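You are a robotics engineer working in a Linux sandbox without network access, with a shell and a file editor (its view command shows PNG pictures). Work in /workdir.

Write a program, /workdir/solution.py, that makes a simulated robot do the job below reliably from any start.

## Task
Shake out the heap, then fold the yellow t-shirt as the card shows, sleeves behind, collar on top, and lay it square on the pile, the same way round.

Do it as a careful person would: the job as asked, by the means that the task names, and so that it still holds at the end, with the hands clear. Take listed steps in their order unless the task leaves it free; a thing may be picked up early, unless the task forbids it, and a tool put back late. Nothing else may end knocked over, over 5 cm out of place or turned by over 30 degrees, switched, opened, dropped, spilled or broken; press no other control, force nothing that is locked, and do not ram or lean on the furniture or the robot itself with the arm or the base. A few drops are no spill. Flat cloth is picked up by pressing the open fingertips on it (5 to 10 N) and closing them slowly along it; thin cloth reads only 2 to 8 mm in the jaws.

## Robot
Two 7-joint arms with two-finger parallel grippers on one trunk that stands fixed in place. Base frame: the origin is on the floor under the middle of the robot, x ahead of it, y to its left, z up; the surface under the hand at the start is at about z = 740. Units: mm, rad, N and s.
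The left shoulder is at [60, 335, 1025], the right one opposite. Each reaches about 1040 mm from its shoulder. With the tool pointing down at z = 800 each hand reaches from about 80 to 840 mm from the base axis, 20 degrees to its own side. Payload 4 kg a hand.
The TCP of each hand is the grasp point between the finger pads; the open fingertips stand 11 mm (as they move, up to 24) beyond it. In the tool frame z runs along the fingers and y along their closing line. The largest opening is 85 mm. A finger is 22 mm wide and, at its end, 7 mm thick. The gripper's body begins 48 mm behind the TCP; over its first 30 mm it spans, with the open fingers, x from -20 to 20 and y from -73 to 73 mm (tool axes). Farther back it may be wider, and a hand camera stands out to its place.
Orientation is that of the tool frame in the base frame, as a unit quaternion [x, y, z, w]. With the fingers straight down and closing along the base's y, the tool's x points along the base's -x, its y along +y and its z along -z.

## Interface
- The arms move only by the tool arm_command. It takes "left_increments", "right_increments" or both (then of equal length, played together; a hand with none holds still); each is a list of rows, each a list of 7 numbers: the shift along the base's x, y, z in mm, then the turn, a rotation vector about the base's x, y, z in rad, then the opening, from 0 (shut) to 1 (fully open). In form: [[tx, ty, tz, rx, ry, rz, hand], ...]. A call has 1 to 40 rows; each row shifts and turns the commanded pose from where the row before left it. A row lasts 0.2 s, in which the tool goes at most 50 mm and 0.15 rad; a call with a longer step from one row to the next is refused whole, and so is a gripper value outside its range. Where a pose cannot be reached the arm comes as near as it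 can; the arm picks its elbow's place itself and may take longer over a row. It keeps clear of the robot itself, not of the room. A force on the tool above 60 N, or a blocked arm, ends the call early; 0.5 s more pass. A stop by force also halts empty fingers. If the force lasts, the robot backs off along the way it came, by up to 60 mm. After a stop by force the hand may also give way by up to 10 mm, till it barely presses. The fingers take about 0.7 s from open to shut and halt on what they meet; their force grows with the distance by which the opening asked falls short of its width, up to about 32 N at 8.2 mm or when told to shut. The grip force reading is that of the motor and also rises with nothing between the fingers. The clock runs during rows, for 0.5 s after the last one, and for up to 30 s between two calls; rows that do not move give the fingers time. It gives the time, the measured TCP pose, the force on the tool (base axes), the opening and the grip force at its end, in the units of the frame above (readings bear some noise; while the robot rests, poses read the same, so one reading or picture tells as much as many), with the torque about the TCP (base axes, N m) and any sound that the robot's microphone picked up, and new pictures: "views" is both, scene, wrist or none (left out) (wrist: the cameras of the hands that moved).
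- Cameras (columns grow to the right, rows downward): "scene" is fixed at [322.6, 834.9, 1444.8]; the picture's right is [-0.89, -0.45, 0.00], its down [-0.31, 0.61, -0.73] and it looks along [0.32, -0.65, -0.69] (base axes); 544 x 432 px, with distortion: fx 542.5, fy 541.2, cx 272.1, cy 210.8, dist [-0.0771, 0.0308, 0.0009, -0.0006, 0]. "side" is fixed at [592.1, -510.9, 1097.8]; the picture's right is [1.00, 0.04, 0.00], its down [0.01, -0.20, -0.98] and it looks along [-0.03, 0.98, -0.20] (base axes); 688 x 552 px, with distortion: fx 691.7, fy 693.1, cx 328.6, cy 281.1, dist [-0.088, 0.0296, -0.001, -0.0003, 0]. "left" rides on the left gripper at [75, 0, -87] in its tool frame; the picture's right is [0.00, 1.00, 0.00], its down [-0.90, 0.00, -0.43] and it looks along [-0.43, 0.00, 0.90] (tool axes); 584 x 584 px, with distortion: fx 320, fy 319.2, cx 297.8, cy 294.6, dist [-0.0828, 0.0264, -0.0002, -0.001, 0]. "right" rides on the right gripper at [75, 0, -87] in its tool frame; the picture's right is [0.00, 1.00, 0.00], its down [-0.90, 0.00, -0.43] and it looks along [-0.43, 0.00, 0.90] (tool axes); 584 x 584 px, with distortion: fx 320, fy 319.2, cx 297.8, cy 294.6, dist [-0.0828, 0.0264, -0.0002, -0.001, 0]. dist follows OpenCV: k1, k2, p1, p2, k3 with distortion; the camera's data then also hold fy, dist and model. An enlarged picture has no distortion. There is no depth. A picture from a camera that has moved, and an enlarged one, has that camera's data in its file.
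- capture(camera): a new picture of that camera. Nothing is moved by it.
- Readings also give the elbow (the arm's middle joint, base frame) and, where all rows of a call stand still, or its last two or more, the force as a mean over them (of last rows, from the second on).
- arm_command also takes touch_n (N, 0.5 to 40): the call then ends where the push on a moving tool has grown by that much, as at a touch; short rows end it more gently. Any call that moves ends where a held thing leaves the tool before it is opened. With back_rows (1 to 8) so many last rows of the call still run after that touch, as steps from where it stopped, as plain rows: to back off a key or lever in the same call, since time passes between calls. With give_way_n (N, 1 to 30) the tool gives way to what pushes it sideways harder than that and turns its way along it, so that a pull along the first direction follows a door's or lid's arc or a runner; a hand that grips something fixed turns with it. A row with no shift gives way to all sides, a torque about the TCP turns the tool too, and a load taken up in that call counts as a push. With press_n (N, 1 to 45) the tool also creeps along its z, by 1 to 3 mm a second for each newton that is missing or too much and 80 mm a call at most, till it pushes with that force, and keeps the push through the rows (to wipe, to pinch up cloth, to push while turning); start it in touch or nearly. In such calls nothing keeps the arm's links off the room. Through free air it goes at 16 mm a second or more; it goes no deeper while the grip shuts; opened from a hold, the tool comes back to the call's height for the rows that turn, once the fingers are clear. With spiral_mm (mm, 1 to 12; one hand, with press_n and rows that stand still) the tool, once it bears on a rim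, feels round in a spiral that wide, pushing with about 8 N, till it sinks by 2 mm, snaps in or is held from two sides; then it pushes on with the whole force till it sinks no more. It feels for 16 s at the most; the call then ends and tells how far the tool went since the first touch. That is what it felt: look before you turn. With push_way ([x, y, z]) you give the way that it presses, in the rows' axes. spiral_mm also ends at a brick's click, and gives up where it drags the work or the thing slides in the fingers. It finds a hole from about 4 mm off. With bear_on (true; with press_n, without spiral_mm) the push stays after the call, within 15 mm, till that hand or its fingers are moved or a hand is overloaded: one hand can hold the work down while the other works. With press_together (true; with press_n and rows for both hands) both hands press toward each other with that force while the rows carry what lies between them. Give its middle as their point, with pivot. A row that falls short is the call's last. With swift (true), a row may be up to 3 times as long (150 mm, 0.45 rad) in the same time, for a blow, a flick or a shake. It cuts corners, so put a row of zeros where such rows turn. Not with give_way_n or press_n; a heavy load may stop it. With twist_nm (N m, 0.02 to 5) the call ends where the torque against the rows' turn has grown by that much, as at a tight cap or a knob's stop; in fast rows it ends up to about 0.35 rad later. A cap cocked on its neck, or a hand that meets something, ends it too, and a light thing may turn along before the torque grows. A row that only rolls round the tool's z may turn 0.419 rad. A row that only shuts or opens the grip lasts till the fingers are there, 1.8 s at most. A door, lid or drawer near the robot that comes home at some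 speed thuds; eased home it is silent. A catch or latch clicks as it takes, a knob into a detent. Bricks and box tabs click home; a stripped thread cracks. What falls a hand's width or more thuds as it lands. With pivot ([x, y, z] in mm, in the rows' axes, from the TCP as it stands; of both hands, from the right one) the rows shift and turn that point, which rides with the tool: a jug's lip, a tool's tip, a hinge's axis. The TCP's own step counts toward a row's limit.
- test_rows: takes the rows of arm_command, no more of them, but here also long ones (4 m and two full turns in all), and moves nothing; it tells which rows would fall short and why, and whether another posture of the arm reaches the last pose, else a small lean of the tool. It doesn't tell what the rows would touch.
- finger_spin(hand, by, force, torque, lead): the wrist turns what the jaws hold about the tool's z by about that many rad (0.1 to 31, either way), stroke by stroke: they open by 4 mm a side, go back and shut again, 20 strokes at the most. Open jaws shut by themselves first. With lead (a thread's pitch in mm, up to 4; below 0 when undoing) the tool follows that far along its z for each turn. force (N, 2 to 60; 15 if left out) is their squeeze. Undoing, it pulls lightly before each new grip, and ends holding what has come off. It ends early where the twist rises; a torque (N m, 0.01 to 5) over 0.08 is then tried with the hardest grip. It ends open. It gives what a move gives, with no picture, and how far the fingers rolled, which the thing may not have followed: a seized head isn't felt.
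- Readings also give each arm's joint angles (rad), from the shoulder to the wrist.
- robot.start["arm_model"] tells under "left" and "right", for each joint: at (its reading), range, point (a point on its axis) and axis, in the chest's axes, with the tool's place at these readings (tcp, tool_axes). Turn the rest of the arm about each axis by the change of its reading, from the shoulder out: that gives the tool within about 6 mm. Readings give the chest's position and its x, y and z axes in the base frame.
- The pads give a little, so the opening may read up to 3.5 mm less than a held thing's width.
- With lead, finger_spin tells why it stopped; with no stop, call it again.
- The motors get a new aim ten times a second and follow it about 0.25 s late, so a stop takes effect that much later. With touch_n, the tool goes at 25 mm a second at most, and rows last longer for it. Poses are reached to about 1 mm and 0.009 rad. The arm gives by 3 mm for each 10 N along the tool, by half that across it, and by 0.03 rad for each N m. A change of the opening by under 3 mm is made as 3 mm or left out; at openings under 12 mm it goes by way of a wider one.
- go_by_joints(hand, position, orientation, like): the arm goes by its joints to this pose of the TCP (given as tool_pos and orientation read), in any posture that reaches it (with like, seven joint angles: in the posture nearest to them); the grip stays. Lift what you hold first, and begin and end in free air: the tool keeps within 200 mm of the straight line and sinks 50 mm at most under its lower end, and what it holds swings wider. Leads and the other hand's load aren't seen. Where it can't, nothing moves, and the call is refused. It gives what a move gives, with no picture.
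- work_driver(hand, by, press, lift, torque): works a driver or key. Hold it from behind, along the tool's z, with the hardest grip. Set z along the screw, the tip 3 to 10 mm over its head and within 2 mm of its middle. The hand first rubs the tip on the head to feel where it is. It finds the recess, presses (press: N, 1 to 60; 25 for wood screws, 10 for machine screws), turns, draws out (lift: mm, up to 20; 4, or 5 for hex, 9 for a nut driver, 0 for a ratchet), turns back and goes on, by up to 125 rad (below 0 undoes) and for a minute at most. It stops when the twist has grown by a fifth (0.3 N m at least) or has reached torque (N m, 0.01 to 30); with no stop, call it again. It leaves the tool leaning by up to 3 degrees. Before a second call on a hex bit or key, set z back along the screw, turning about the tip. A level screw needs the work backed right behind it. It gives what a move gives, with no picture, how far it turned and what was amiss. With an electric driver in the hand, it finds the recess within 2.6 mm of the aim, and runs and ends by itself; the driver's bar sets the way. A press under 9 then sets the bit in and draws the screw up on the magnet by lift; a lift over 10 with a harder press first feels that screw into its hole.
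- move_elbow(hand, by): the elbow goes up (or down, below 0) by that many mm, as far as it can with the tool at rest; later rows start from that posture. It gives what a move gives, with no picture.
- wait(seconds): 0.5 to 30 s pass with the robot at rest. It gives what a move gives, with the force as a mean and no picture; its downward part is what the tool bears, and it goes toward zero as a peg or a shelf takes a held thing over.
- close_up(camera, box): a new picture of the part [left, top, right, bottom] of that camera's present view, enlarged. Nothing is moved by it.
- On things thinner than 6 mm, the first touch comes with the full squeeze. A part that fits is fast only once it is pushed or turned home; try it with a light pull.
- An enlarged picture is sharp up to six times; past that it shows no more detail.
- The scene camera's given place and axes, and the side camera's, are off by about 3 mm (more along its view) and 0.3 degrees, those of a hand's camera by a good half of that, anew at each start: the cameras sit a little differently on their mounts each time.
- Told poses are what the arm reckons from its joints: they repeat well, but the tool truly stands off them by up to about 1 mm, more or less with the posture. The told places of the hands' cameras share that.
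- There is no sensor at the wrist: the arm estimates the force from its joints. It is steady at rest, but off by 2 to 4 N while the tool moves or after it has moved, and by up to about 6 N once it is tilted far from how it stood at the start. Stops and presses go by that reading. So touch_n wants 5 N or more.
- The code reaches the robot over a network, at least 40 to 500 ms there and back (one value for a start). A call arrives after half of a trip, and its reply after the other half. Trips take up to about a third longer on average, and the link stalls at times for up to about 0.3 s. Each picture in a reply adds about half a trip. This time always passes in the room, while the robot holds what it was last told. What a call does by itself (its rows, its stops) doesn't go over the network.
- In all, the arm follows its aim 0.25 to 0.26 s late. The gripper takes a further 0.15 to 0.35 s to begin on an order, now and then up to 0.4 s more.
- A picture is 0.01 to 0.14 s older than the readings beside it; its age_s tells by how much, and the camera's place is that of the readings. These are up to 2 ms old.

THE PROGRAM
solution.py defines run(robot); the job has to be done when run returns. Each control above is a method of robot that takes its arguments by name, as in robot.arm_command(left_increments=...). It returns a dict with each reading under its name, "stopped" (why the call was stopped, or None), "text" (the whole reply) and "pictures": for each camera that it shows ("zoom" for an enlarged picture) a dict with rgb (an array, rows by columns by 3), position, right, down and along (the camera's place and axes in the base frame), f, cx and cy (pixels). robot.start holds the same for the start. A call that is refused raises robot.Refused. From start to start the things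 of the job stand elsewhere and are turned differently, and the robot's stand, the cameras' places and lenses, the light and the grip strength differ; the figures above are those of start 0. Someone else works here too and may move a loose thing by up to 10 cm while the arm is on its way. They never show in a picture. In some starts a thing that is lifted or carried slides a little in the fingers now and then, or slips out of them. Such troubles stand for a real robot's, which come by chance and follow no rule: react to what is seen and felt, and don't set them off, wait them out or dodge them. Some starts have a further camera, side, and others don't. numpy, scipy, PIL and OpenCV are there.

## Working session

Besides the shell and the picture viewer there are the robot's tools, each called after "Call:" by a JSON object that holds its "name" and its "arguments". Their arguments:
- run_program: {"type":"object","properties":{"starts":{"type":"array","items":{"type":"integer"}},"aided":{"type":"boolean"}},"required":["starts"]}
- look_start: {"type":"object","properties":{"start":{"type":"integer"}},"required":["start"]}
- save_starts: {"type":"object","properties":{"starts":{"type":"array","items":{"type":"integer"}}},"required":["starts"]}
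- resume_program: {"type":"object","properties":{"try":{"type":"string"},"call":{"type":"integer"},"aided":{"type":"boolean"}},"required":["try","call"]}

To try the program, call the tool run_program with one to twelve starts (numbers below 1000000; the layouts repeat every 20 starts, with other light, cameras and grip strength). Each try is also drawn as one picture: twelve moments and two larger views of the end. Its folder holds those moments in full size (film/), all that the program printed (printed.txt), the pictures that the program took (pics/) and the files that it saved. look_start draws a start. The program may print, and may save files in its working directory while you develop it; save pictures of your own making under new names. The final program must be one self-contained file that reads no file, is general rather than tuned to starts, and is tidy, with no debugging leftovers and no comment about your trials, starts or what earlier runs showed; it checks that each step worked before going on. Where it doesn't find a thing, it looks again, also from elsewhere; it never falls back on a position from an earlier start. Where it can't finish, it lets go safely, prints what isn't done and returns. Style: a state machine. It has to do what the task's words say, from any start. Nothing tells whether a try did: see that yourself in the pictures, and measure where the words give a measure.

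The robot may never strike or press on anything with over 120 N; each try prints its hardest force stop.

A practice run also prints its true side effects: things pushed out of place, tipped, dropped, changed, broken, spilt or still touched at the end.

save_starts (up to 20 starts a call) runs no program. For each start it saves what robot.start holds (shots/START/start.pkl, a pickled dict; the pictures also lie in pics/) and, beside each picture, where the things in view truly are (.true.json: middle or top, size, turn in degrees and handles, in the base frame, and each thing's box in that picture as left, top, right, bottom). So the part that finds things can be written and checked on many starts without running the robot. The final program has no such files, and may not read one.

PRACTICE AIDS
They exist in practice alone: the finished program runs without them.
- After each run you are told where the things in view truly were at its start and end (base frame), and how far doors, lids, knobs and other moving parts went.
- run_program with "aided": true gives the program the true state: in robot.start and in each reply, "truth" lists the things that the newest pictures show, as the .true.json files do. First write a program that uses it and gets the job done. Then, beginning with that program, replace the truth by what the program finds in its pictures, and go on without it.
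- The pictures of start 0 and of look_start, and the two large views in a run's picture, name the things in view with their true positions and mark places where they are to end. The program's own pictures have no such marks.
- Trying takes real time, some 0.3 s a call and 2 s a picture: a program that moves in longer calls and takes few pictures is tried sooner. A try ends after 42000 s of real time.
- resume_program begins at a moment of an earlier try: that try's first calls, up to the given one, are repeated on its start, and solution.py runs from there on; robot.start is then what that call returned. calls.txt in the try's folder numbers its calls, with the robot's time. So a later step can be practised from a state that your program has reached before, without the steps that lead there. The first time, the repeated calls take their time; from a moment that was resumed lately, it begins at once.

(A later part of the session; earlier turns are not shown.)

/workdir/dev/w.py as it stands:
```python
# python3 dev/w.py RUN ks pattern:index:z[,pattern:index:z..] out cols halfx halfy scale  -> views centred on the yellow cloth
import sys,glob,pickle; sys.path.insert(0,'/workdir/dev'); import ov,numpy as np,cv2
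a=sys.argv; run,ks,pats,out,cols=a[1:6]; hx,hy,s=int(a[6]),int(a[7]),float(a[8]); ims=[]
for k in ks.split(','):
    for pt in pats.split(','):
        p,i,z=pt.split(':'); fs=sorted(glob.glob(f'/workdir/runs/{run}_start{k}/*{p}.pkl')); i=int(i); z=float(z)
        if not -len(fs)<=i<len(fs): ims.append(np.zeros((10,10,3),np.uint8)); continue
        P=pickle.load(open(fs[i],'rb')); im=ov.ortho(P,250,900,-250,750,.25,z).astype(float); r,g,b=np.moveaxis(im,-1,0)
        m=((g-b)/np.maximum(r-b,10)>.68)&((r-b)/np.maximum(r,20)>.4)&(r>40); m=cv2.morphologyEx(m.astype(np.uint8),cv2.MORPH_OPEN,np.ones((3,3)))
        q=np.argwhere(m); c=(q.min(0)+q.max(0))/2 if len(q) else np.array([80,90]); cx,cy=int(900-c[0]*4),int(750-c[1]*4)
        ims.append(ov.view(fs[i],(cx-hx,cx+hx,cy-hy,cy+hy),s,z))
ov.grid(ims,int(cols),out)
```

```bash
cd /workdir; for d in runs/014_start* runs/015_start*; do echo -n "$d "; grep -E "layout" $d/log.txt | cut -c1-200; done; for k in 80 82 84 87 88 92 81 85 89 91 98 99; do echo == $k; grep -E "strip top|packet" runs/014_start$k/log.txt | cut -c1-200; done
```

```text
runs/014_start80      layout 0 {'SIDE_SLANT': 0.1}
runs/014_start81      layout 1 {}
runs/014_start82      layout 2 {'PILE_LEAN': 30}
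runs/014_start84      layout 4 {'PILE_LEAN': 0, 'PILE_RELEASE': (26, 40, 4)}
runs/014_start85      layout 5 {'SIDE_SLANT': 0.1, 'PILE_RELEASE': (26, 40, 4)}
runs/014_start87      layout 7 {'SIDE_SLANT': 0.1, 'PILE_LEAN': 30}
runs/014_start88      layout 8 {'PILE_BOW': 0, 'PILE_LEAN': 20}
runs/014_start89      layout 9 {'PILE_BOW': 0, 'PILE_LEAN': 30}
runs/014_start91      layout 6 {}
runs/014_start92      layout 12 {'PILE_DIP': 35}
runs/014_start98      layout 18 {'PILE_RELEASE': (34, 34, 0)}
runs/014_start99      layout 19 {'PILE_BOW': 0}
runs/015_start100      layout 0 {'PILE_RELEASE': (30, 32, 26, 0)}
runs/015_start102      layout 2 {'PILE_RELEASE': (56, 36, 34, 0), 'AGAIN': 1}
runs/015_start103      layout 3 {'PILE_RELEASE': (40, 38, 32, -4), 'AGAIN': 1}
runs/015_start104      layout 4 {'PILE_RELEASE': (30, 32, 26, 0), 'AGAIN': 1}
runs/015_start106      layout 6 {'PILE_RELEASE': (56, 36, 34, 0)}
runs/015_start107      layout 7 {'PILE_RELEASE': (40, 38, 32, -4)}
runs/015_start110      layout 10 {'PILE_RELEASE': (30, 32, 26, 0), 'AGAIN': 1}
runs/015_start113      layout 13 {'PILE_RELEASE': (40, 38, 32, -4), 'AGAIN': 1}
runs/015_start114      layout 14 {'PILE_RELEASE': (30, 32, 26, 0)}
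runs/015_start115      layout 15 {'PILE_RELEASE': (56, 36, 34, 0)}
runs/015_start116      layout 16 {'PILE_RELEASE': (56, 36, 34, 0), 'AGAIN': 1}
runs/015_start117      layout 17 {'PILE_RELEASE': (40, 38, 32, -4)}
== 80
     strip top ([307, 381], -3.5) [[-82, -83, -82, -80, -78, -76, -75, -72, -74, -80, -85], [-36, 85, 82, 78, 77, 79, 75, 76, 77, 73, 69]]
     packet ([431, 377], -3.0, 210, 169)
== 82
     strip top ([354, 394], -11.7) [[-81, -86, -86, -84, -84, -87, -83, -79, -74, -70, -66], [81, 86, 85, 84, 86, 87, 87, 87, 86, 83, 77]]
     packet ([469, 372], -13.4, 224, 172)
== 84
     strip top ([288, 369], -2.9) [[0, -86, -85, -85, -86, -87, -86, -85, -82, -80, -78], [0, 87, 84, 85, 86, 86, 86, 85, 84, 80, 76]]
     packet ([412, 362], -4.0, 202, 187)
== 87
     strip top ([323, 534], -14.6) [[-84, -88, -86, -83, -80, -79, -84, -88, -89, -90, -90], [68, 89, 86, 83, 81, 79, 76, 69, 58, 54, 45]]
     packet ([435, 506], -15.1, 215, 174)
== 88
     strip top ([343, 417], -11.8) [[-85, -89, -91, -89, -87, -87, -90, -92, -92, -90, -90], [76, 90, 90, 88, 87, 87, 86, 85, 83, 79, 71]]
     packet ([454, 395], -12.0, 221, 185)
== 92
     strip top ([335, 404], -10.6) [[-74, -88, -88, -88, -87, -86, -87, -89, -88, -85, -81], [52, 88, 90, 86, 87, 87, 87, 86, 86, 83, 71]]
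     packet ([452, 385], -12.6, 221, 179)
== 81
     strip top ([337, 597], -20.9) [[-92, -95, -95, -94, -95, -96, -93, -91, -86, -76, -69], [93, 94, 95, 94, 95, 96, 96, 92, 82, 69, 50]]
     strip top ([337, 597], -20.9) [[-87, -90, -91, -93, -95, -97, -96, -94, -89, -79, -72], [78, 98, 99, 97, 95, 97, 97, 94, 87, 73, 57]]
     packet ([451, 556], -23.7, 211, 195)
== 85
     strip top ([351, 413], -14.5) [[-88, -89, -89, -87, -84, -82, -80, -83, -83, -83, -81], [90, 90, 89, 85, 84, 83, 81, 79, 73, 73, 65]]
     packet ([463, 384], -14.5, 219, 178)
== 89
     strip top ([306, 348], -8.8) [[-90, -93, -95, -94, -93, -92, -93, -96, -95, -89, -81], [89, 94, 94, 93, 93, 93, 92, 90, 86, 82, 77]]
     packet ([427, 327], -6.8, 206, 200)
== 91
     strip top ([306, 342], -0.1) [[-86, -92, -92, -90, -87, -86, -86, -87, -89, -90, -91], [-33, 93, 91, 88, 89, 88, 84, 82, 77, 67, 60]]
     packet ([427, 348], -1.6, 220, 185)
== 98
     strip top ([301, 337], -2.6) [[-89, -94, -94, -93, -94, -94, -94, -92, -90, -87, -82], [85, 94, 94, 93, 94, 95, 94, 93, 89, 87, 82]]
     packet ([418, 335], -3.3, 211, 197)
== 99
     strip top ([257, 352], 1.5) [[0, -89, -99, -96, -96, -96, -95, -92, -87, -83, -79], [0, 84, 93, 93, 96, 98, 96, 94, 92, 87, 82]]
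     packet ([384, 355], 2.1, 180, 197)
```

```bash
cd /workdir; python3 dev/w.py 015 102,107,114,115,106,113,116,117 "assess_leftzoom:-1:742,fold_corner_leftzoom:-1:746,fold_hem_leftzoom:-1:754" out/a.png 6 250 230 0.6
```

```text
(no output)
```

View /workdir/out/a.png

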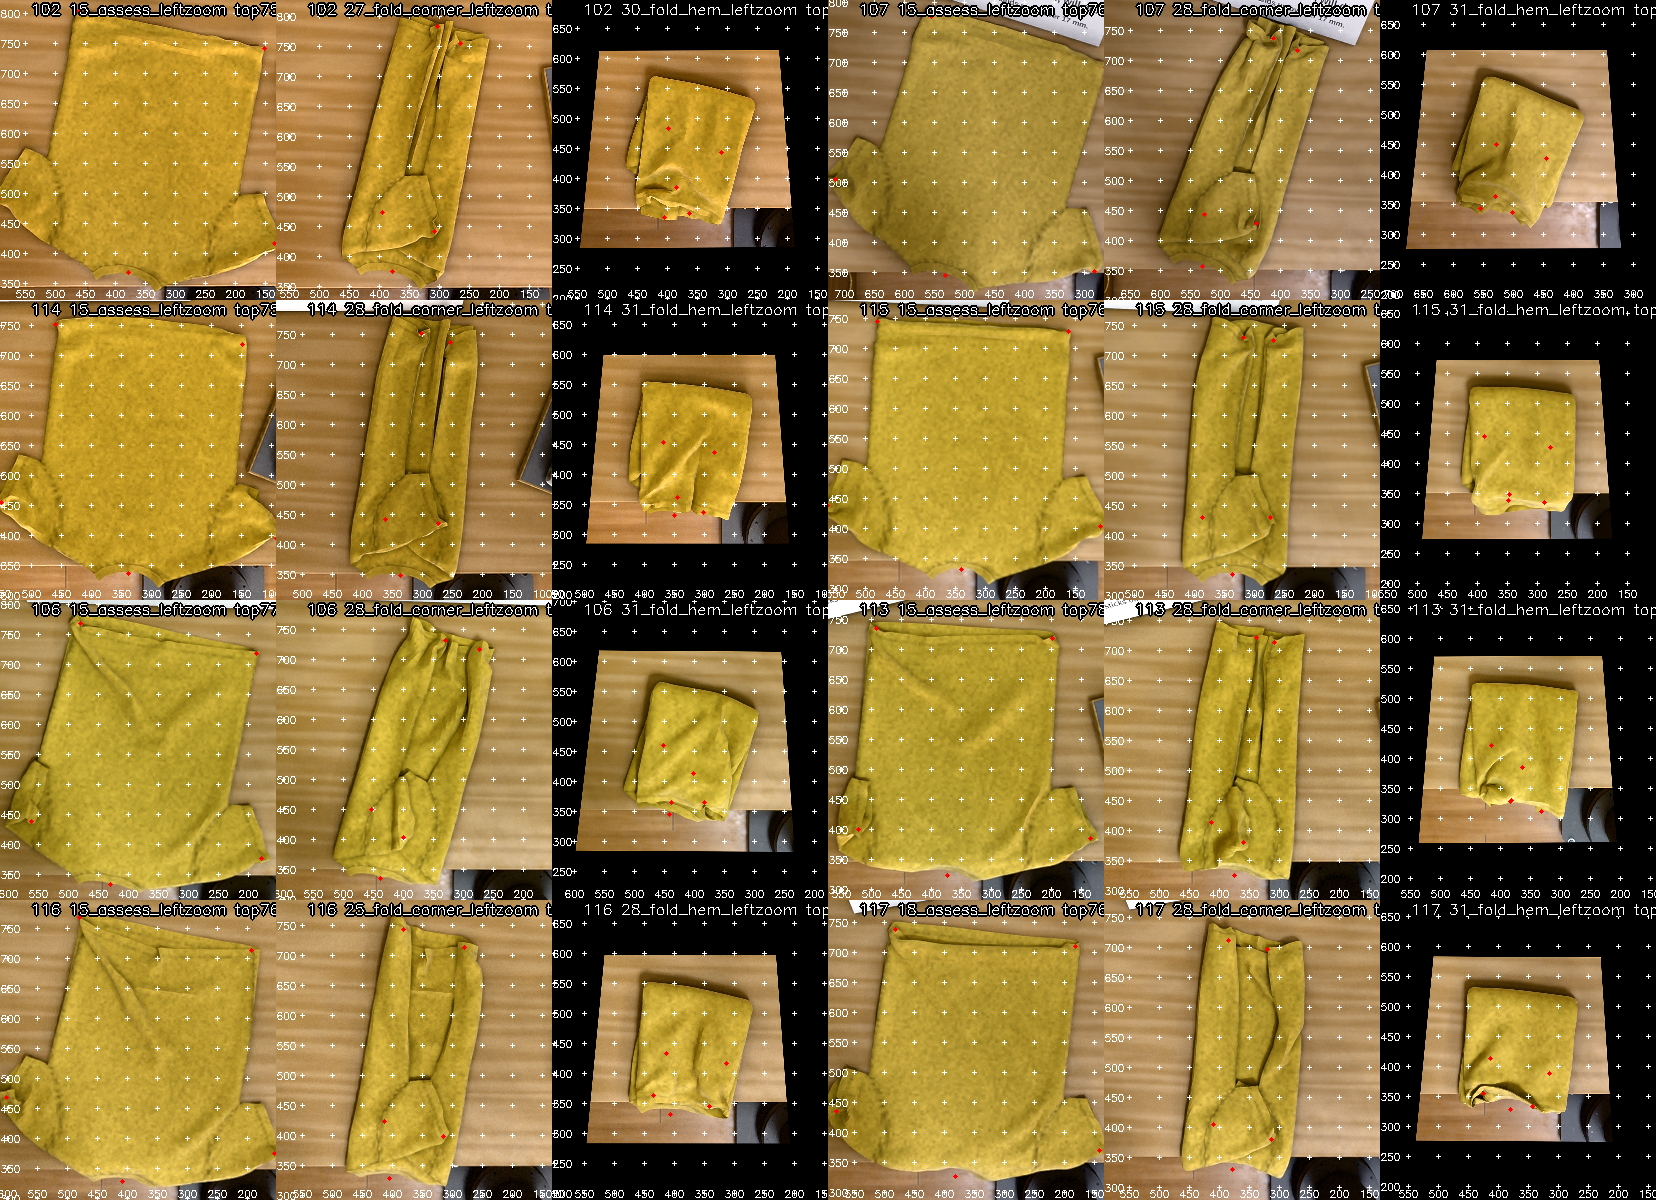

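```bash
cd /workdir; grep -l -i "left the tool\|slipp\|holds no cloth" runs/*/log.txt runs/*/printed.txt 2>/dev/null; for f in $(grep -l -i "left the tool" runs/*/log.txt); do echo == $f; grep -B3 -A1 -i "left the tool" $f | cut -c1-260; done; cat runs/015*/printed.txt | cut -c1-200
```

```text
runs/004_start15/log.txt
runs/006_start1/log.txt
runs/015_start117/log.txt
runs/003_start1/printed.txt
runs/003_start2/printed.txt
runs/003_start5/printed.txt
runs/003_start6/printed.txt
runs/006_start1/printed.txt
runs/006_start5/printed.txt
runs/011_start21/printed.txt
runs/013_start73/printed.txt
runs/013_start75/printed.txt
runs/015_start117/printed.txt
== runs/004_start15/log.txt
[spread] t=23.9 real=1288 l:[519.4, 589.9, 1148.7] F[-2.1, 0.3, -2.3] w6.0 g7.9 r:[514.9, 165.4, 1150.4] F[0.7, 2.9, -1.3] w4.3 g2.2
     tension 420 1.3
[spread] t=25.1 real=1372 l:[519.1, 610.0, 1148.6] F[-1.9, 1.2, -2.9] w6.0 g8.4 r:[515.4, 146.2, 1151.2] F[1.3, 2.4, -0.6] w0.0 g17.2
     > stopped in row 1 (right hand): the held thing left the tool; the commanded pose is now the measured one
     ! off left 3.5 0.0 [-0.316, 0.613, 0.62, 0.73, -0.356, 1.869, -0.841] [291.0, 411.9, 1366.9]
== runs/006_start1/log.txt
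     assess SHAKE hem None face_up False top ([334, 559], -16.5) laid [337.17796689 573.52205923]
[shake.pinch] #60 t=124 real=2888 l:[378, 606, 744] F[-3, 0, 2] w50.0 g0 r:[675, 330, 747] F[-1, -5, 3] w50.0 g0
[shake.pinch] #61 t=126 real=2968 l:[378, 606, 745] F[-3, -1, 6] w12.4 g2 r:[678, 331, 749] F[-3, -3, 0] w3.2 g28
     > stopped in row 6 (right hand): the held thing left the tool; the commanded pose is now the measured one
[put_down.lay_loose.let_go] #62 t=130 real=3025 l:[379, 607, 844] F[-2, 1, 2] w50.3 g0 r:[678, 331, 849] F[-2, -2, -1] w50.0 g0
== runs/015_start117/log.txt
[spread] #31 t=61 real=1530 l:[409,306,816] F[1,-1,-1] w1.6 g23 J[0.2,0.4,0.2,2.1,-0.1,0.6,-2.3] r:[685,268,816] F[-2,1,0] w0.0 g19 J[0.9,1.2,0.5,0.6,-0.7,0.9,0.1]
     ! off left 462 0.75 [480, 518, 1220, 90, 3, 1] [0.201, 0.426, 0.176, 2.129, -0.124, 0.593, -2.26]
     ! off right 455 2.1 [480, 222, 1220, -90, 19, 25] [0.864, 1.232, 0.545, 0.597, -0.73, 0.899, 0.056]
     > stopped in row 5 (right hand): the held thing left the tool; the commanded pose is now the measured one
[put_down] #32 t=64 real=1601 r:[685,268,899] F[-1,0,1] w40.0 g0 J[0.8,1.2,0.6,0.5,-0.7,1.0,-0.0]
Missed in 'fold a side in at the hem': the left hand caught too little cloth.
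On the pile: 179 x 221, at -8, -2, turn 2; neck 1.00.
On the pile: 190 x 222, at -14, 1, turn 1; neck 0.86.
Missed in 'lay the shirt square on the pile': the left hand caught too little cloth.
On the pile: 217 x 226, at 7, 5, turn -6; neck 0.42.
On the pile: 193 x 220, at -10, -5, turn -2; neck 0.86.
On the pile: 202 x 216, at -8, -5, turn -4; neck 0.88.
On the pile: 191 x 224, at -3, -0, turn 5; neck 0.74.
On the pile: 203 x 223, at -3, -0, turn 5; neck 0.81.
On the pile: 183 x 240, at 3, 1, turn 1; neck 0.78.
On the pile: 180 x 219, at -11, -7, turn -2; neck 0.84.
Not done: lay the shirt flat, face down, and what follows it: it was tried too often.
On the pile: 180 x 232, at -2, -4, turn -3; neck 0.86.
On the pile: 188 x 228, at -3, 0, turn 3; neck 0.82.
On the pile: 196 x 219, at -2, -7, turn -3; neck 0.98.
On the pile: 177 x 221, at -12, -1, turn 2; neck 0.84.
On the pile: 180 x 243, at 2, -3, turn 2; neck 0.84.
On the pile: 185 x 241, at 3, 4, turn 3; neck 0.79.
Trouble in 'lay the shirt flat, face down': stopped in row 5 (right hand): the held thing left the tool; the commanded pose is now the measured one.
On the pile: 183 x 240, at 3, -6, turn 2; neck 0.94.
```

```bash
cd /workdir; for f in runs/011_start21 runs/013_start73 runs/013_start75 runs/014_start81 runs/006_start5; do echo == $f; cat $f/printed.txt | cut -c1-200; done; for f in runs/011_start21 runs/013_start73 runs/013_start75; do echo == $f; grep -n -B4 -A2 "put_down" $f/log.txt | head -14 | cut -c1-250; done; cat runs/01[1-4]*/printed.txt | grep -i "missed\|trouble" | sort | uniq -c | cut -c1-200
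```

```text
== runs/011_start21
Trouble in 'fold the sides and sleeves in': the left hand holds no cloth.
Not done: fold the sides and sleeves in, and what follows it: it was tried too often.
== runs/013_start73
On the pile: 202 x 209, at 40, 3, turn 5; neck 0.86.
Trouble in 'lift the shirt and lay it on the pile again': the left hand holds no cloth.
Not done: find the shirt, and what follows it: exp end.
== runs/013_start75
Trouble in 'fold the hem up to the collar': the right hand holds no cloth.
Not done: find the shirt, and what follows it: exp end.
== runs/014_start81
Missed in 'fold the hem up to the collar': the right hand caught too little cloth.
On the pile: 191 x 222, at -0, 1, turn -2; neck 0.79.
== runs/006_start5
Trouble in 'fold the sides and sleeves in': the left hand holds no cloth.
Not done: fold the sides and sleeves in, and what follows it: it was tried too often.
== runs/011_start21
61-[fold_sides.fold_sleeve.pinch] #70 t=145 real=3248 l:[501, 722, 747] F[2, -2, 7] w0.0 g20
62-[fold_sides.fold_sleeve.let_go] #73 t=148 real=3365 l:[500, 721, 844] F[0, 0, -1] w32.0 g0
63-[fold_sides.fold_sleeve.look] #74 t=152 real=3380 l:[490, 389, 1197] F[1, 0, 0] w84.8 g0 r:[412, -124, 1053] F[1, -1, 2] w85.1 g0
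64-     truth 37_fold_sides_leftzoom {'corners': [[808, 572, 747], [503, 731, 748], [331, 537, 741], [675, 302, 742]], 'top_z': 769.0, 'own_corners': [[798, 570, 750], [672, 307, 749], [499, 598, 749], [496, 693, 754]], 'lies_open': 0.74, 'neck': [36
65:[put_down] #78 t=156 real=3404 l:[491, 389, 1198] F[1, 2, 0] w39.6 g0 r:[412, -124, 1053] F[1, -1, 1] w39.9 g0
66-[assess.look] #79 t=157 real=3412 l:[491, 390, 1197] F[2, 2, 0] w85.1 g0 r:[412, -124, 1053] F[1, -1, 2] w85.1 g0
67-     truth 40_assess_leftzoom {'corners': [[808, 572, 747], [503, 731, 748], [331, 537, 741], [675, 302, 742]], 'top_z': 769.0, 'own_corners': [[798, 570, 750], [672, 307, 749], [499, 598, 749], [496, 693, 754]], 'lies_open': 0.74, 'neck': [360, 5
68-     neckline 0.34 154
69-     assess SPREAD hem ([756, 433], -26.4) face_up False top ([360, 577], -19.7)
70-     forced on
71:[put_down] #83 t=161 real=3431 l:[491, 390, 1197] F[2, 2, 0] w39.6 g0 r:[412, -124, 1053] F[1, -1, 2] w40.3 g0
== runs/013_start73
132-     > left hand out of reach, approached as far as the arm can: row 18 (row 18: joint 1, 7 at its end (1 is at the shoulder); short by 8.0 mm and 0.0 rad)
133-[lay_again.lay_on_pile.take_fold.pinch] #125 t=266 real=6692 l:[466, 36, 820] F[0, 0, 1] w56.5 g0 r:[502, -70, 814] F[-1, 0, 3] w56.5 g1
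134-     > left hand out of reach, approached as far as the arm can: row 4 (row 4: joint 1, 7 at its end (1 is at the shoulder); short by 0.0 mm and 0.0 rad)
135-[lay_again.lay_on_pile] #126 t=269 real=6752 l:[658, 88, 1020] F[-1, -1, 0] w0.0 g32 r:[686, -16, 1028] F[-1, 1, 2] w0.0 g36
136:[put_down] #127 t=271 real=6761 l:[658, 89, 1020] F[0, -1, -2] w40.0 g0 r:[686, -16, 1028] F[-1, 0, 3] w40.0 g0
137-[assess.look] #128 t=275 real=6778 l:[493, 389, 1200] F[0, 0, 0] w84.8 g0 r:[410, -120, 1060] F[0, 0, 0] w85.2 g0
138-     go_by_joints left [2.183, -0.639, 1.319, 1.093, 0.799, 1.962, -0.471]
139-       -> [-0.874, 0.454, -1.36, 1.037, 0.511, 1.817, -0.255] [489.4, 388.9, 1221.3] None
140-     truth 51_assess_leftzoom {'corners': [[670, -28, 799], [618, 133, 792], [442, 73, 815], [499, -104, 819]], 'top_z': 841.0, 'own_corners': [[645, 101, 781], [656, -10, 793], [572, 1, 807], [576, 50, 818]], 'lies_open': 0.27, 'neck': [652, 50,
141:[put_down] #133 t=287 real=6831 l:[493, 389, 1199] F[0, -2, -1] w39.5 g0 r:[410, -120, 1060] F[0, 0, 0] w40.5 g0
== runs/013_start75
81-[fold_hem.pinch] #77 t=151 real=4289 l:[754, 348, 756] F[-2, 0, 4] w35.6 g0 r:[735, 235, 753] F[3, 0, 1] w36.0 g0
82-[fold_hem.pinch] #78 t=154 real=4411 l:[755, 348, 748] F[-1, 0, 7] w2.8 g24 r:[735, 238, 753] F[-1, 1, 7] w2.5 g24
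83-[fold_hem] #79 t=157 real=4534 l:[377, 383, 766] F[0, 0, 1] w2.8 g24 r:[368, 272, 758] F[2, 0, -1] w0.0 g22
84-     ! off right 13 0.01 [370, 275, 770, 88, 1, 20] [1.094, 0.937, 0.152, 1.34, -0.503, 0.63, 0.887]
85:[put_down] #80 t=160 real=4645 r:[369, 273, 887] F[-1, 0, -1] w40.0 g0
86-     ! off right 13 0.01 [370, 275, 900, 88, 1, 20] [1.134, 0.771, 0.237, 1.227, -0.438, 0.908, 0.777]
87:[put_down.lay_loose.let_go] #82 t=162 real=4754 l:[377, 383, 865] F[0, -1, 1] w50.5 g0
88-[assess.look] #83 t=165 real=4775 l:[491, 390, 1195] F[0, -1, -1] w85.2 g0 r:[409, -123, 1047] F[0, 1, -2] w85.2 g0
89-     ! off right 13 0.01 [410, -120, 1060, 30, 9, 5] [1.121, 0.11, 0.672, 1.702, -0.091, 1.192, 0.086]
90-     go_by_joints left [-0.888, 0.517, -1.506, 1.056, 0.623, 1.855, -0.339]
91-       -> [-0.887, 0.494, -1.459, 1.056, 0.59, 1.84, -0.314] [487.5, 389.8, 1216.7] None
92-     truth 32_assess_leftzoom {'corners': [[544, 414, 765], [344, 407, 747], [316, 280, 746], [537, 224, 761]], 'top_z': 796.0, 'own_corners': [[371, 369, 757], [387, 259, 749], [397, 313, 759], [435, 282, 762]], 'lies_open': 0.28, 'neck': [336, 3
93:[put_down] #88 t=169 real=4801 l:[491, 390, 1195] F[0, -2, 0] w40.3 g0 r:[409, -123, 1047] F[0, 0, -1] w40.0 g0
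94-     ! off right 13 0.01 [410, -120, 1060, 30, 9, 5] [1.122, 0.113, 0.67, 1.698, -0.089, 1.194, 0.084]
      1 Missed in 'draw the shirt square on the pile': the right hand caught too little cloth.
      2 Missed in 'fold a side in at the hem': the left hand caught too little cloth.
      2 Missed in 'fold the hem up to the collar': the right hand caught too little cloth.
      8 Missed in 'lift the shirt and lay it on the pile again': the left hand caught too little cloth.
      1 Trouble in 'fold the hem up to the collar': the hem wasn't caught.
      1 Trouble in 'fold the hem up to the collar': the right hand holds no cloth.
      1 Trouble in 'fold the sides and sleeves in': the left hand holds no cloth.
      1 Trouble in 'lift the shirt and lay it on the pile again': a hand didn't get to the cloth.
      1 Trouble in 'lift the shirt and lay it on the pile again': the left hand holds no cloth.
      2 Trouble in 'turn the shirt over onto the pile': a hand didn't get to the cloth.
```

```bash
cd /workdir; cut -c1-230 runs/015_start113/log.txt | grep -v truth | head -90
```

```text
[survey] #1 t=5 real=22 l:[491,400,1199] F[1,0,-1] w85.0 g0 J[-0.1,0.2,0.0,1.1,-0.0,1.7,0.2] r:[470,-149,1019] F[2,0,2] w85.0 g0 J[0.8,0.3,0.6,1.6,-0.2,1.2,0.3]
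[survey.find_pile] #3 t=7 real=30 r:[440,-60,1110] F[2,0,1] w85.0 g0 J[1.3,0.3,0.9,1.3,-0.1,1.4,-0.5]
[survey.find_pile.view_pile] #5 t=8 real=37 r:[465,-129,1129] F[2,0,1] w85.0 g0 J[1.1,0.3,0.9,1.3,-0.2,1.5,-0.3]
[survey.find_pile.view_pile] #8 t=9 real=47 r:[465,1,1129] F[0,-1,0] w85.0 g0 J[1.2,0.5,0.8,1.0,-0.3,1.7,-0.5]
     neckline 0.89 15
     neckline 0.13 -165
     layout 13 {'PILE_RELEASE': (40, 38, 32, -4), 'AGAIN': 1}
     pile ([524, 2], 15.1, 218, 184) 795.9 edge 346.0 place ([744, 349], -4.0)
[assess.look] #11 t=11 real=61 l:[491,390,1199] F[0,2,-1] w85.0 g0 J[-0.1,0.2,0.0,1.1,-0.0,1.7,0.2] r:[470,-150,1019] F[3,0,3] w85.0 g0 J[0.9,0.3,0.7,1.6,-0.2,1.3,0.4]
     assess SHAKE hem None face_up False top None
     targets {'left': [520, 523, 740, 120, 0, 0], 'right': [624, 339, 740, 93, -2, 50]}
[shake.pinch] #15 t=17 real=114 l:[520,522,746] F[1,0,0] w50.3 g0 J[-0.2,0.8,0.4,1.7,-0.4,0.7,-1.4] r:[624,340,754] F[2,-2,0] w50.3 g0 J[0.6,1.4,0.1,0.5,-1.0,0.9,1.5]
[shake.pinch] #16 t=23 real=585 l:[520,522,745] F[0,0,7] w3.9 g29 J[-0.2,0.8,0.4,1.7,-0.4,0.7,-1.4] r:[624,342,751] F[0,0,7] w4.3 g8 J[0.6,1.4,0.0,0.5,-1.0,0.9,1.5]
[shake] #17 t=26 real=773 l:[518,526,1181] F[1,1,-2] w3.9 g29 J[-0.3,0.5,0.4,0.7,-0.2,2.0,-1.1] r:[520,231,1177] F[2,-2,1] w3.9 g7 J[1.0,0.7,0.5,0.6,-0.4,1.4,0.9]
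[shake] #18 t=27 real=816 l:[520,550,1181] F[0,0,-1] w3.9 g29 J[-0.3,0.5,0.4,0.7,-0.2,2.0,-1.0] r:[520,207,1177] F[3,-1,0] w3.9 g8 J[1.0,0.6,0.5,0.6,-0.4,1.4,0.9]
[shake] #19 t=28 real=869 l:[519,576,1181] F[1,1,0] w3.9 g29 J[-0.4,0.6,0.4,0.6,-0.2,2.0,-1.0] r:[519,182,1178] F[2,-1,0] w3.9 g7 J[1.0,0.7,0.5,0.6,-0.4,1.5,0.9]
[shake] #20 t=29 real=902 l:[519,601,1182] F[1,1,0] w3.9 g29 J[-0.4,0.6,0.4,0.5,-0.2,2.0,-0.9] r:[520,158,1178] F[5,0,1] w3.9 g7 J[1.0,0.6,0.5,0.6,-0.4,1.5,0.9]
[shake.shake_between] #21 t=32 real=1039 l:[519,601,1181] F[0,0,-1] w3.9 g29 J[-0.4,0.6,0.4,0.5,-0.2,2.0,-0.9] r:[520,157,1177] F[1,-1,1] w3.9 g8 J[1.0,0.6,0.6,0.6,-0.4,1.6,0.9]
[shake] #22 t=39 real=1352 l:[695,570,787] F[1,1,-1] w3.9 g29 J[-0.5,0.9,-0.1,1.3,-0.1,0.6,0.4] r:[374,568,782] F[2,-2,0] w3.9 g7 J[1.3,1.4,0.4,0.5,-0.7,0.5,0.7]
[shake.let_go] #23 t=42 real=1445 l:[694,571,887] F[0,1,0] w60.1 g0 J[-0.5,0.8,-0.1,1.2,-0.1,0.8,0.4] r:[375,568,883] F[3,-1,1] w60.1 g0 J[1.3,1.2,0.4,0.6,-0.7,0.6,0.7]
[assess.look] #24 t=47 real=1472 l:[490,391,1196] F[0,2,-1] w84.6 g0 J[-0.2,0.2,-0.1,1.1,0.0,1.7,0.1] r:[470,-152,1013] F[1,0,0] w84.6 g0 J[1.0,0.4,0.9,1.6,-0.3,1.3,0.4]
     neckline 0.1 -84
     assess SPREAD hem ([553, 267], -84.4) face_up True top None
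     targets {'left': [399, 269, 740, 141, 0, 0], 'right': [704, 297, 740, 51, 23, 28]}
[spread.pinch] #28 t=52 real=1518 l:[397,270,746] F[0,1,0] w28.5 g0 J[0.2,0.6,0.1,2.2,-0.1,0.3,-2.5] r:[705,296,749] F[2,-1,4] w28.5 g0 J[0.9,1.4,0.5,0.6,-0.8,0.7,0.5]
[spread.pinch] #29 t=55 real=1610 l:[399,270,744] F[2,3,6] w2.0 g29 J[0.2,0.6,0.1,2.2,-0.1,0.3,-2.5] r:[703,300,750] F[1,2,6] w2.0 g29 J[0.9,1.4,0.5,0.6,-0.8,0.7,0.5]
[spread] #30 t=60 real=1803 l:[477,518,1216] F[0,2,-2] w2.0 g29 J[-0.4,0.4,0.1,0.8,-0.0,2.0,-1.1] r:[481,217,1213] F[2,-1,1] w2.0 g29 J[1.2,0.6,1.0,0.7,-0.7,1.5,-2.2]
[spread.shake_between] #31 t=63 real=1888 l:[478,517,1216] F[1,1,-1] w2.0 g29 J[-0.4,0.4,0.1,0.8,-0.0,2.0,-1.1] r:[481,217,1212] F[1,0,1] w2.0 g29 J[1.2,0.6,1.0,0.7,-0.8,1.5,-2.2]
[spread] #32 t=67 real=2007 l:[705,499,749] F[0,1,0] w1.6 g29 J[-0.3,0.9,-0.0,1.4,-0.2,0.5,-1.0] r:[688,200,747] F[0,-1,3] w2.0 g29 J[0.9,1.3,0.8,0.6,-0.9,1.1,-2.1]
[spread.let_go] #33 t=70 real=2074 l:[736,498,849] F[0,0,-1] w27.7 g0 J[-0.3,0.8,0.0,1.2,-0.2,0.8,-1.1] r:[718,197,844] F[1,0,2] w28.1 g0 J[0.9,1.2,0.9,0.6,-1.0,1.1,-2.0]
[assess.look] #34 t=74 real=2101 l:[489,389,1197] F[-1,0,-1] w85.0 g0 J[-0.3,0.2,-0.3,1.1,0.0,1.7,0.1] r:[471,-155,1013] F[2,0,3] w85.0 g0 J[0.7,0.3,0.4,1.6,-0.2,1.2,0.3]
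[assess.shows_front] #38 t=78 real=2124 l:[260,405,996] F[1,0,0] w85.0 g0 J[-0.6,-0.2,-0.2,2.1,-0.0,1.2,-1.9]
     neckline 0.04 176
     assess FOLD_SLEEVE hem ([739, 348], -3.5) face_up False top ([306, 379], -4.4)
     sleeve -1 [[-87, -198, -250, -228, -206, -162, -161, -160, -160, -160, -158], [101, 183, 184, 180, 163, 162, 161, 159, 159, 159, 159]]
     targets {'left': [388, 133, 740, -4, 0, 0]}
[fold_sleeve.pinch] #40 t=83 real=2158 l:[386,133,745] F[0,1,0] w32.0 g0 J[0.2,0.7,-0.5,2.1,0.7,0.5,-1.1]
[fold_sleeve.pinch] #41 t=86 real=2255 l:[387,134,744] F[1,2,7] w2.0 g29 J[0.2,0.7,-0.5,2.1,0.7,0.5,-1.1]
[fold_sleeve] #42 t=90 real=2374 l:[393,400,777] F[2,2,-1] w2.0 g29 J[-0.6,0.6,-0.6,2.2,0.6,0.5,-0.3]
[fold_sleeve.let_go] #43 t=93 real=2416 l:[393,401,877] F[2,0,0] w32.0 g0 J[-0.8,0.4,-0.8,2.0,0.4,0.9,-0.1]
[fold_sleeve.look] #44 t=96 real=2427 l:[490,389,1197] F[0,1,-1] w84.6 g0 J[-0.7,0.3,-0.9,1.1,0.3,1.7,-0.1] r:[471,-155,1013] F[1,-2,0] w85.0 g0 J[0.7,0.3,0.4,1.6,-0.2,1.2,0.3]
     sleeve 1 [[-102, -104, -103, -100, -98, -97, -99, -114, -136, -148, -87], [87, 179, 180, 174, 160, 159, 158, 158, 158, 158, 158]]
     targets {'left': [420, 540, 740, -4, 0, 0]}
[fold_sleeve.pinch] #48 t=100 real=2464 l:[418,540,746] F[0,1,2] w32.0 g0 J[-0.9,0.8,-0.5,1.9,0.7,0.6,0.0]
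[fold_sleeve.pinch] #49 t=102 real=2562 l:[420,539,746] F[0,0,7] w3.5 g29 J[-0.9,0.8,-0.5,1.9,0.7,0.6,0.0]
[fold_sleeve] #50 t=104 real=2647 l:[398,377,777] F[1,2,-1] w3.1 g29 J[-0.5,0.6,-0.5,2.2,0.6,0.5,-0.4]
[fold_sleeve.let_go] #51 t=107 real=2699 l:[398,377,878] F[1,1,-1] w32.4 g0 J[-0.7,0.4,-0.8,2.0,0.4,0.8,-0.2]
[fold_sleeve.look] #52 t=109 real=2708 l:[490,392,1197] F[0,2,-1] w85.0 g0 J[-0.7,0.3,-0.8,1.0,0.2,1.7,-0.0] r:[471,-155,1013] F[3,-1,1] w85.0 g0 J[0.7,0.3,0.4,1.6,-0.2,1.2,0.3]
     corner -1 top ([305, 375], -4.4) [[-87, -91, -91, -90, -90, -90, -94, -118, -133, -142, -69], [87, 95, 92, 90, 90, 89, 90, 113, 134, 150, 91]]
     targets {'left': [674, 212, 740, -4, 28, -2]}
[fold_corner.pinch] #56 t=113 real=2734 l:[671,213,751] F[0,1,-1] w28.5 g0 J[0.2,0.8,-0.1,1.8,1.0,0.1,-1.1]
[fold_corner.pinch] #57 t=116 real=2810 l:[673,215,748] F[0,2,8] w2.3 g29 J[0.2,0.8,0.0,1.8,1.0,0.1,-1.2]
[fold_corner] #58 t=118 real=2886 l:[710,310,751] F[0,1,3] w2.3 g29 J[-0.8,1.6,-1.5,1.3,1.0,0.9,0.6]
[fold_corner.let_go] #59 t=121 real=2948 l:[712,336,849] F[1,2,-3] w28.5 g0 J[-0.9,1.4,-1.6,1.3,0.9,1.1,0.6]
[fold_corner.look] #60 t=124 real=2957 l:[491,389,1194] F[1,2,0] w85.0 g0 J[-0.9,0.5,-1.5,1.1,0.6,1.8,-0.3] r:[471,-155,1013] F[1,0,0] w85.0 g0 J[0.7,0.3,0.4,1.6,-0.2,1.2,0.3]
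     corner 1 top ([305, 375], -4.4) [[-94, -95, -93, -91, -88, -84, -79, -73, -68, -63, -57], [85, 93, 91, 89, 90, 90, 91, 114, 135, 151, 107]]
     targets {'left': [692, 489, 740, -4, 28, -2]}
[fold_corner.pinch] #64 t=128 real=2986 l:[691,488,748] F[0,1,1] w28.5 g0 J[-0.9,1.2,-1.0,1.6,1.4,0.6,-0.6]
[fold_corner.pinch] #65 t=130 real=3057 l:[692,486,748] F[-1,-1,7] w2.0 g28 J[-0.9,1.2,-1.0,1.6,1.4,0.6,-0.6]
[fold_corner] #66 t=133 real=3128 l:[723,377,752] F[1,0,3] w2.0 g29 J[0.0,1.1,-0.4,1.5,1.4,1.0,-2.0]
[fold_corner.let_go] #67 t=135 real=3199 l:[720,351,850] F[0,0,0] w28.1 g0 J[0.0,0.9,-0.5,1.4,1.3,1.1,-1.8]
[fold_corner.look] #68 t=138 real=3210 l:[490,392,1195] F[0,1,-1] w85.0 g0 J[-0.8,0.4,-1.1,1.1,0.4,1.8,-0.2] r:[471,-155,1012] F[2,1,0] w85.0 g0 J[0.7,0.3,0.4,1.6,-0.2,1.2,0.3]
     strip top ([305, 376], -4.9) [[-93, -94, -93, -91, -89, -87, -85, -82, -84, -82, -83], [86, 95, 92, 90, 89, 88, 88, 85, 81, 75, 70]]
     targets {'left': [734, 389, 743, 85, -1, -16], 'right': [715, 280, 743, 79, 9, 47]}
[fold_hem.pinch] #72 t=143 real=3263 l:[733,390,749] F[1,1,-1] w36.3 g0 J[-0.4,1.3,-0.6,0.6,0.3,1.4,-1.4] r:[717,276,752] F[2,0,3] w36.3 g0 J[0.5,1.4,-0.2,0.5,-0.7,0.8,1.3]
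[fold_hem.pinch] #73 t=146 real=3353 l:[734,391,747] F[0,2,7] w2.3 g28 J[-0.4,1.3,-0.6,0.6,0.3,1.4,-1.4] r:[716,277,752] F[0,-1,7] w2.7 g29 J[0.5,1.4,-0.2,0.5,-0.7,0.7,1.3]
[fold_hem] #74 t=149 real=3462 l:[349,424,783] F[1,1,0] w2.3 g28 J[-1.0,0.7,-0.7,2.1,0.3,0.6,-1.3] r:[334,318,783] F[2,-1,2] w2.3 g29 J[1.1,0.9,0.1,1.2,-0.4,0.7,0.7]
[fold_hem.let_go] #75 t=151 real=3532 l:[336,426,883] F[1,2,-1] w36.3 g0 J[-1.2,0.4,-0.9,2.1,0.1,0.9,-1.2] r:[320,319,883] F[3,0,0] w36.3 g0 J[1.2,0.8,0.2,1.1,-0.4,0.9,0.7]
[fold_hem.look] #76 t=155 real=3561 l:[490,357,1193] F[0,1,-1] w85.0 g0 J[-0.8,0.4,-1.3,1.1,0.5,1.8,-0.3] r:[469,-151,1014] F[0,-2,2] w85.0 g0 J[0.8,0.3,0.6,1.6,-0.2,1.2,0.3]
     packet ([418, 370], -7.8, 216, 184)
[turn_over.find_pile] #80 t=157 real=3575 r:[439,-62,1103] F[1,0,1] w85.0 g0 J[1.2,0.3,0.8,1.3,-0.1,1.4,-0.5]
[turn_over.find_pile.view_pile] #82 t=158 real=3580 r:[464,-133,1124] F[2,-1,1] w85.0 g0 J[1.1,0.3,0.8,1.3,-0.2,1.5,-0.3]
[turn_over.find_pile.view_pile] #85 t=160 real=3586 r:[465,-3,1123] F[3,-1,1] w85.0 g0 J[1.1,0.5,0.8,1.0,-0.3,1.7,-0.5]
     neckline 0.88 15
     neckline 0.13 -165
     targets {'left': [510, 415, 748, 83, -2, -16], 'right': [501, 305, 748, 83, 2, 20]}
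[turn_over.lay_on_pile.pinch] #88 t=164 real=3621 l:[507,413,749] F[0,1,1] w56.6 g0 J[-0.8,0.9,-0.7,1.7,0.4,0.8,-1.4] r:[501,303,751] F[2,-2,1] w56.6 g0 J[1.0,1.2,0.2,0.8,-0.5,0.9,0.8]
[turn_over.lay_on_pile.pinch] #89 t=168 real=3836 l:[509,413,752] F[1,2,6] w7.0 g22 J[-0.8,0.9,-0.7,1.7,0.3,0.8,-1.4] r:[499,305,753] F[0,0,6] w7.4 g21 J[1.0,1.2,0.2,0.8,-0.5,0.9,0.8]
[turn_over.lay_on_pile] #90 t=172 real=4116 l:[653,89,1009] F[1,0,-2] w6.6 g21 J[-0.2,0.7,-0.7,1.1,0.0,1.2,-2.2] r:[685,-17,1014] F[1,2,2] w7.4 g20 J[0.2,1.0,0.0,0.5,-0.6,1.6,1.6]
[turn_over.lay_on_pile] #91 t=177 real=4429 l:[439,32,830] F[0,0,-1] w6.6 g22 J[0.5,0.5,-0.2,2.0,0.2,0.3,-2.7] r:[465,-77,828] F[2,1,1] w7.4 g20 J[0.3,0.5,-0.0,2.0,-0.7,0.5,2.1]
[turn_over.lay_on_pile.let_go] #95 t=180 real=4585 l:[407,24,925] F[0,1,-1] w40.2 g0 J[0.6,0.3,-0.1,2.0,0.1,0.6,-2.6] r:[434,-86,924] F[2,-2,0] w40.6 g0 J[0.4,0.3,0.1,2.0,-0.5,0.8,1.9]
     pile ([524, 2], 15.0, 219, 185) 794.8
[inspect.look_on_pile] #96 t=183 real=4597 l:[598,400,996] F[1,0,-1] w85.0 g0 J[-0.3,0.6,-0.3,1.1,0.1,1.4,-0.8]
[inspect.look_on_pile.view_pile] #97 t=186 real=4611 r:[466,0,1125] F[1,-1,2] w84.6 g0 J[1.1,0.5,0.7,1.0,-0.2,1.7,-0.5]
     neckline 0.86 15
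[inspect.view_pile] #100 t=188 real=4620 r:[466,-90,1125] F[0,-1,2] w84.6 g0 J[1.1,0.3,0.7,1.2,-0.2,1.6,-0.4]
     targets {'left': [410, 26, 805, 103, 4, -16], 'right': [438, -81, 805, 103, -4, 20]}
[lay_again.lay_on_pile.pinch] #103 t=192 real=4670 l:[408,26,811] F[1,2,-1] w35.9 g0 J[0.4,0.5,-0.2,2.0,-0.2,0.4,-2.2] r:[438,-83,811] F[1,-1,1] w35.9 g1 J[0.5,0.6,0.2,1.9,-0.7,0.7,2.0]
[lay_again.lay_on_pile.pinch] #104 t=195 real=4812 l:[412,26,807] F[4,3,7] w6.2 g29 J[0.4,0.6,-0.2,2.0,-0.2,0.4,-2.2] r:[440,-83,808] F[3,-2,8] w5.5 g29 J[0.5,0.6,0.2,1.9,-0.7,0.7,2.0]
[lay_again.lay_on_pile] #105 t=199 real=4993 l:[652,90,1030] F[0,2,-1] w5.9 g29 J[0.0,0.7,-0.2,1.1,-0.3,1.2,-2.0] r:[682,-17,1027] F[2,0,1] w5.5 g28 J[0.3,0.9,0.2,0.6,-0.8,1.6,1.7]
```

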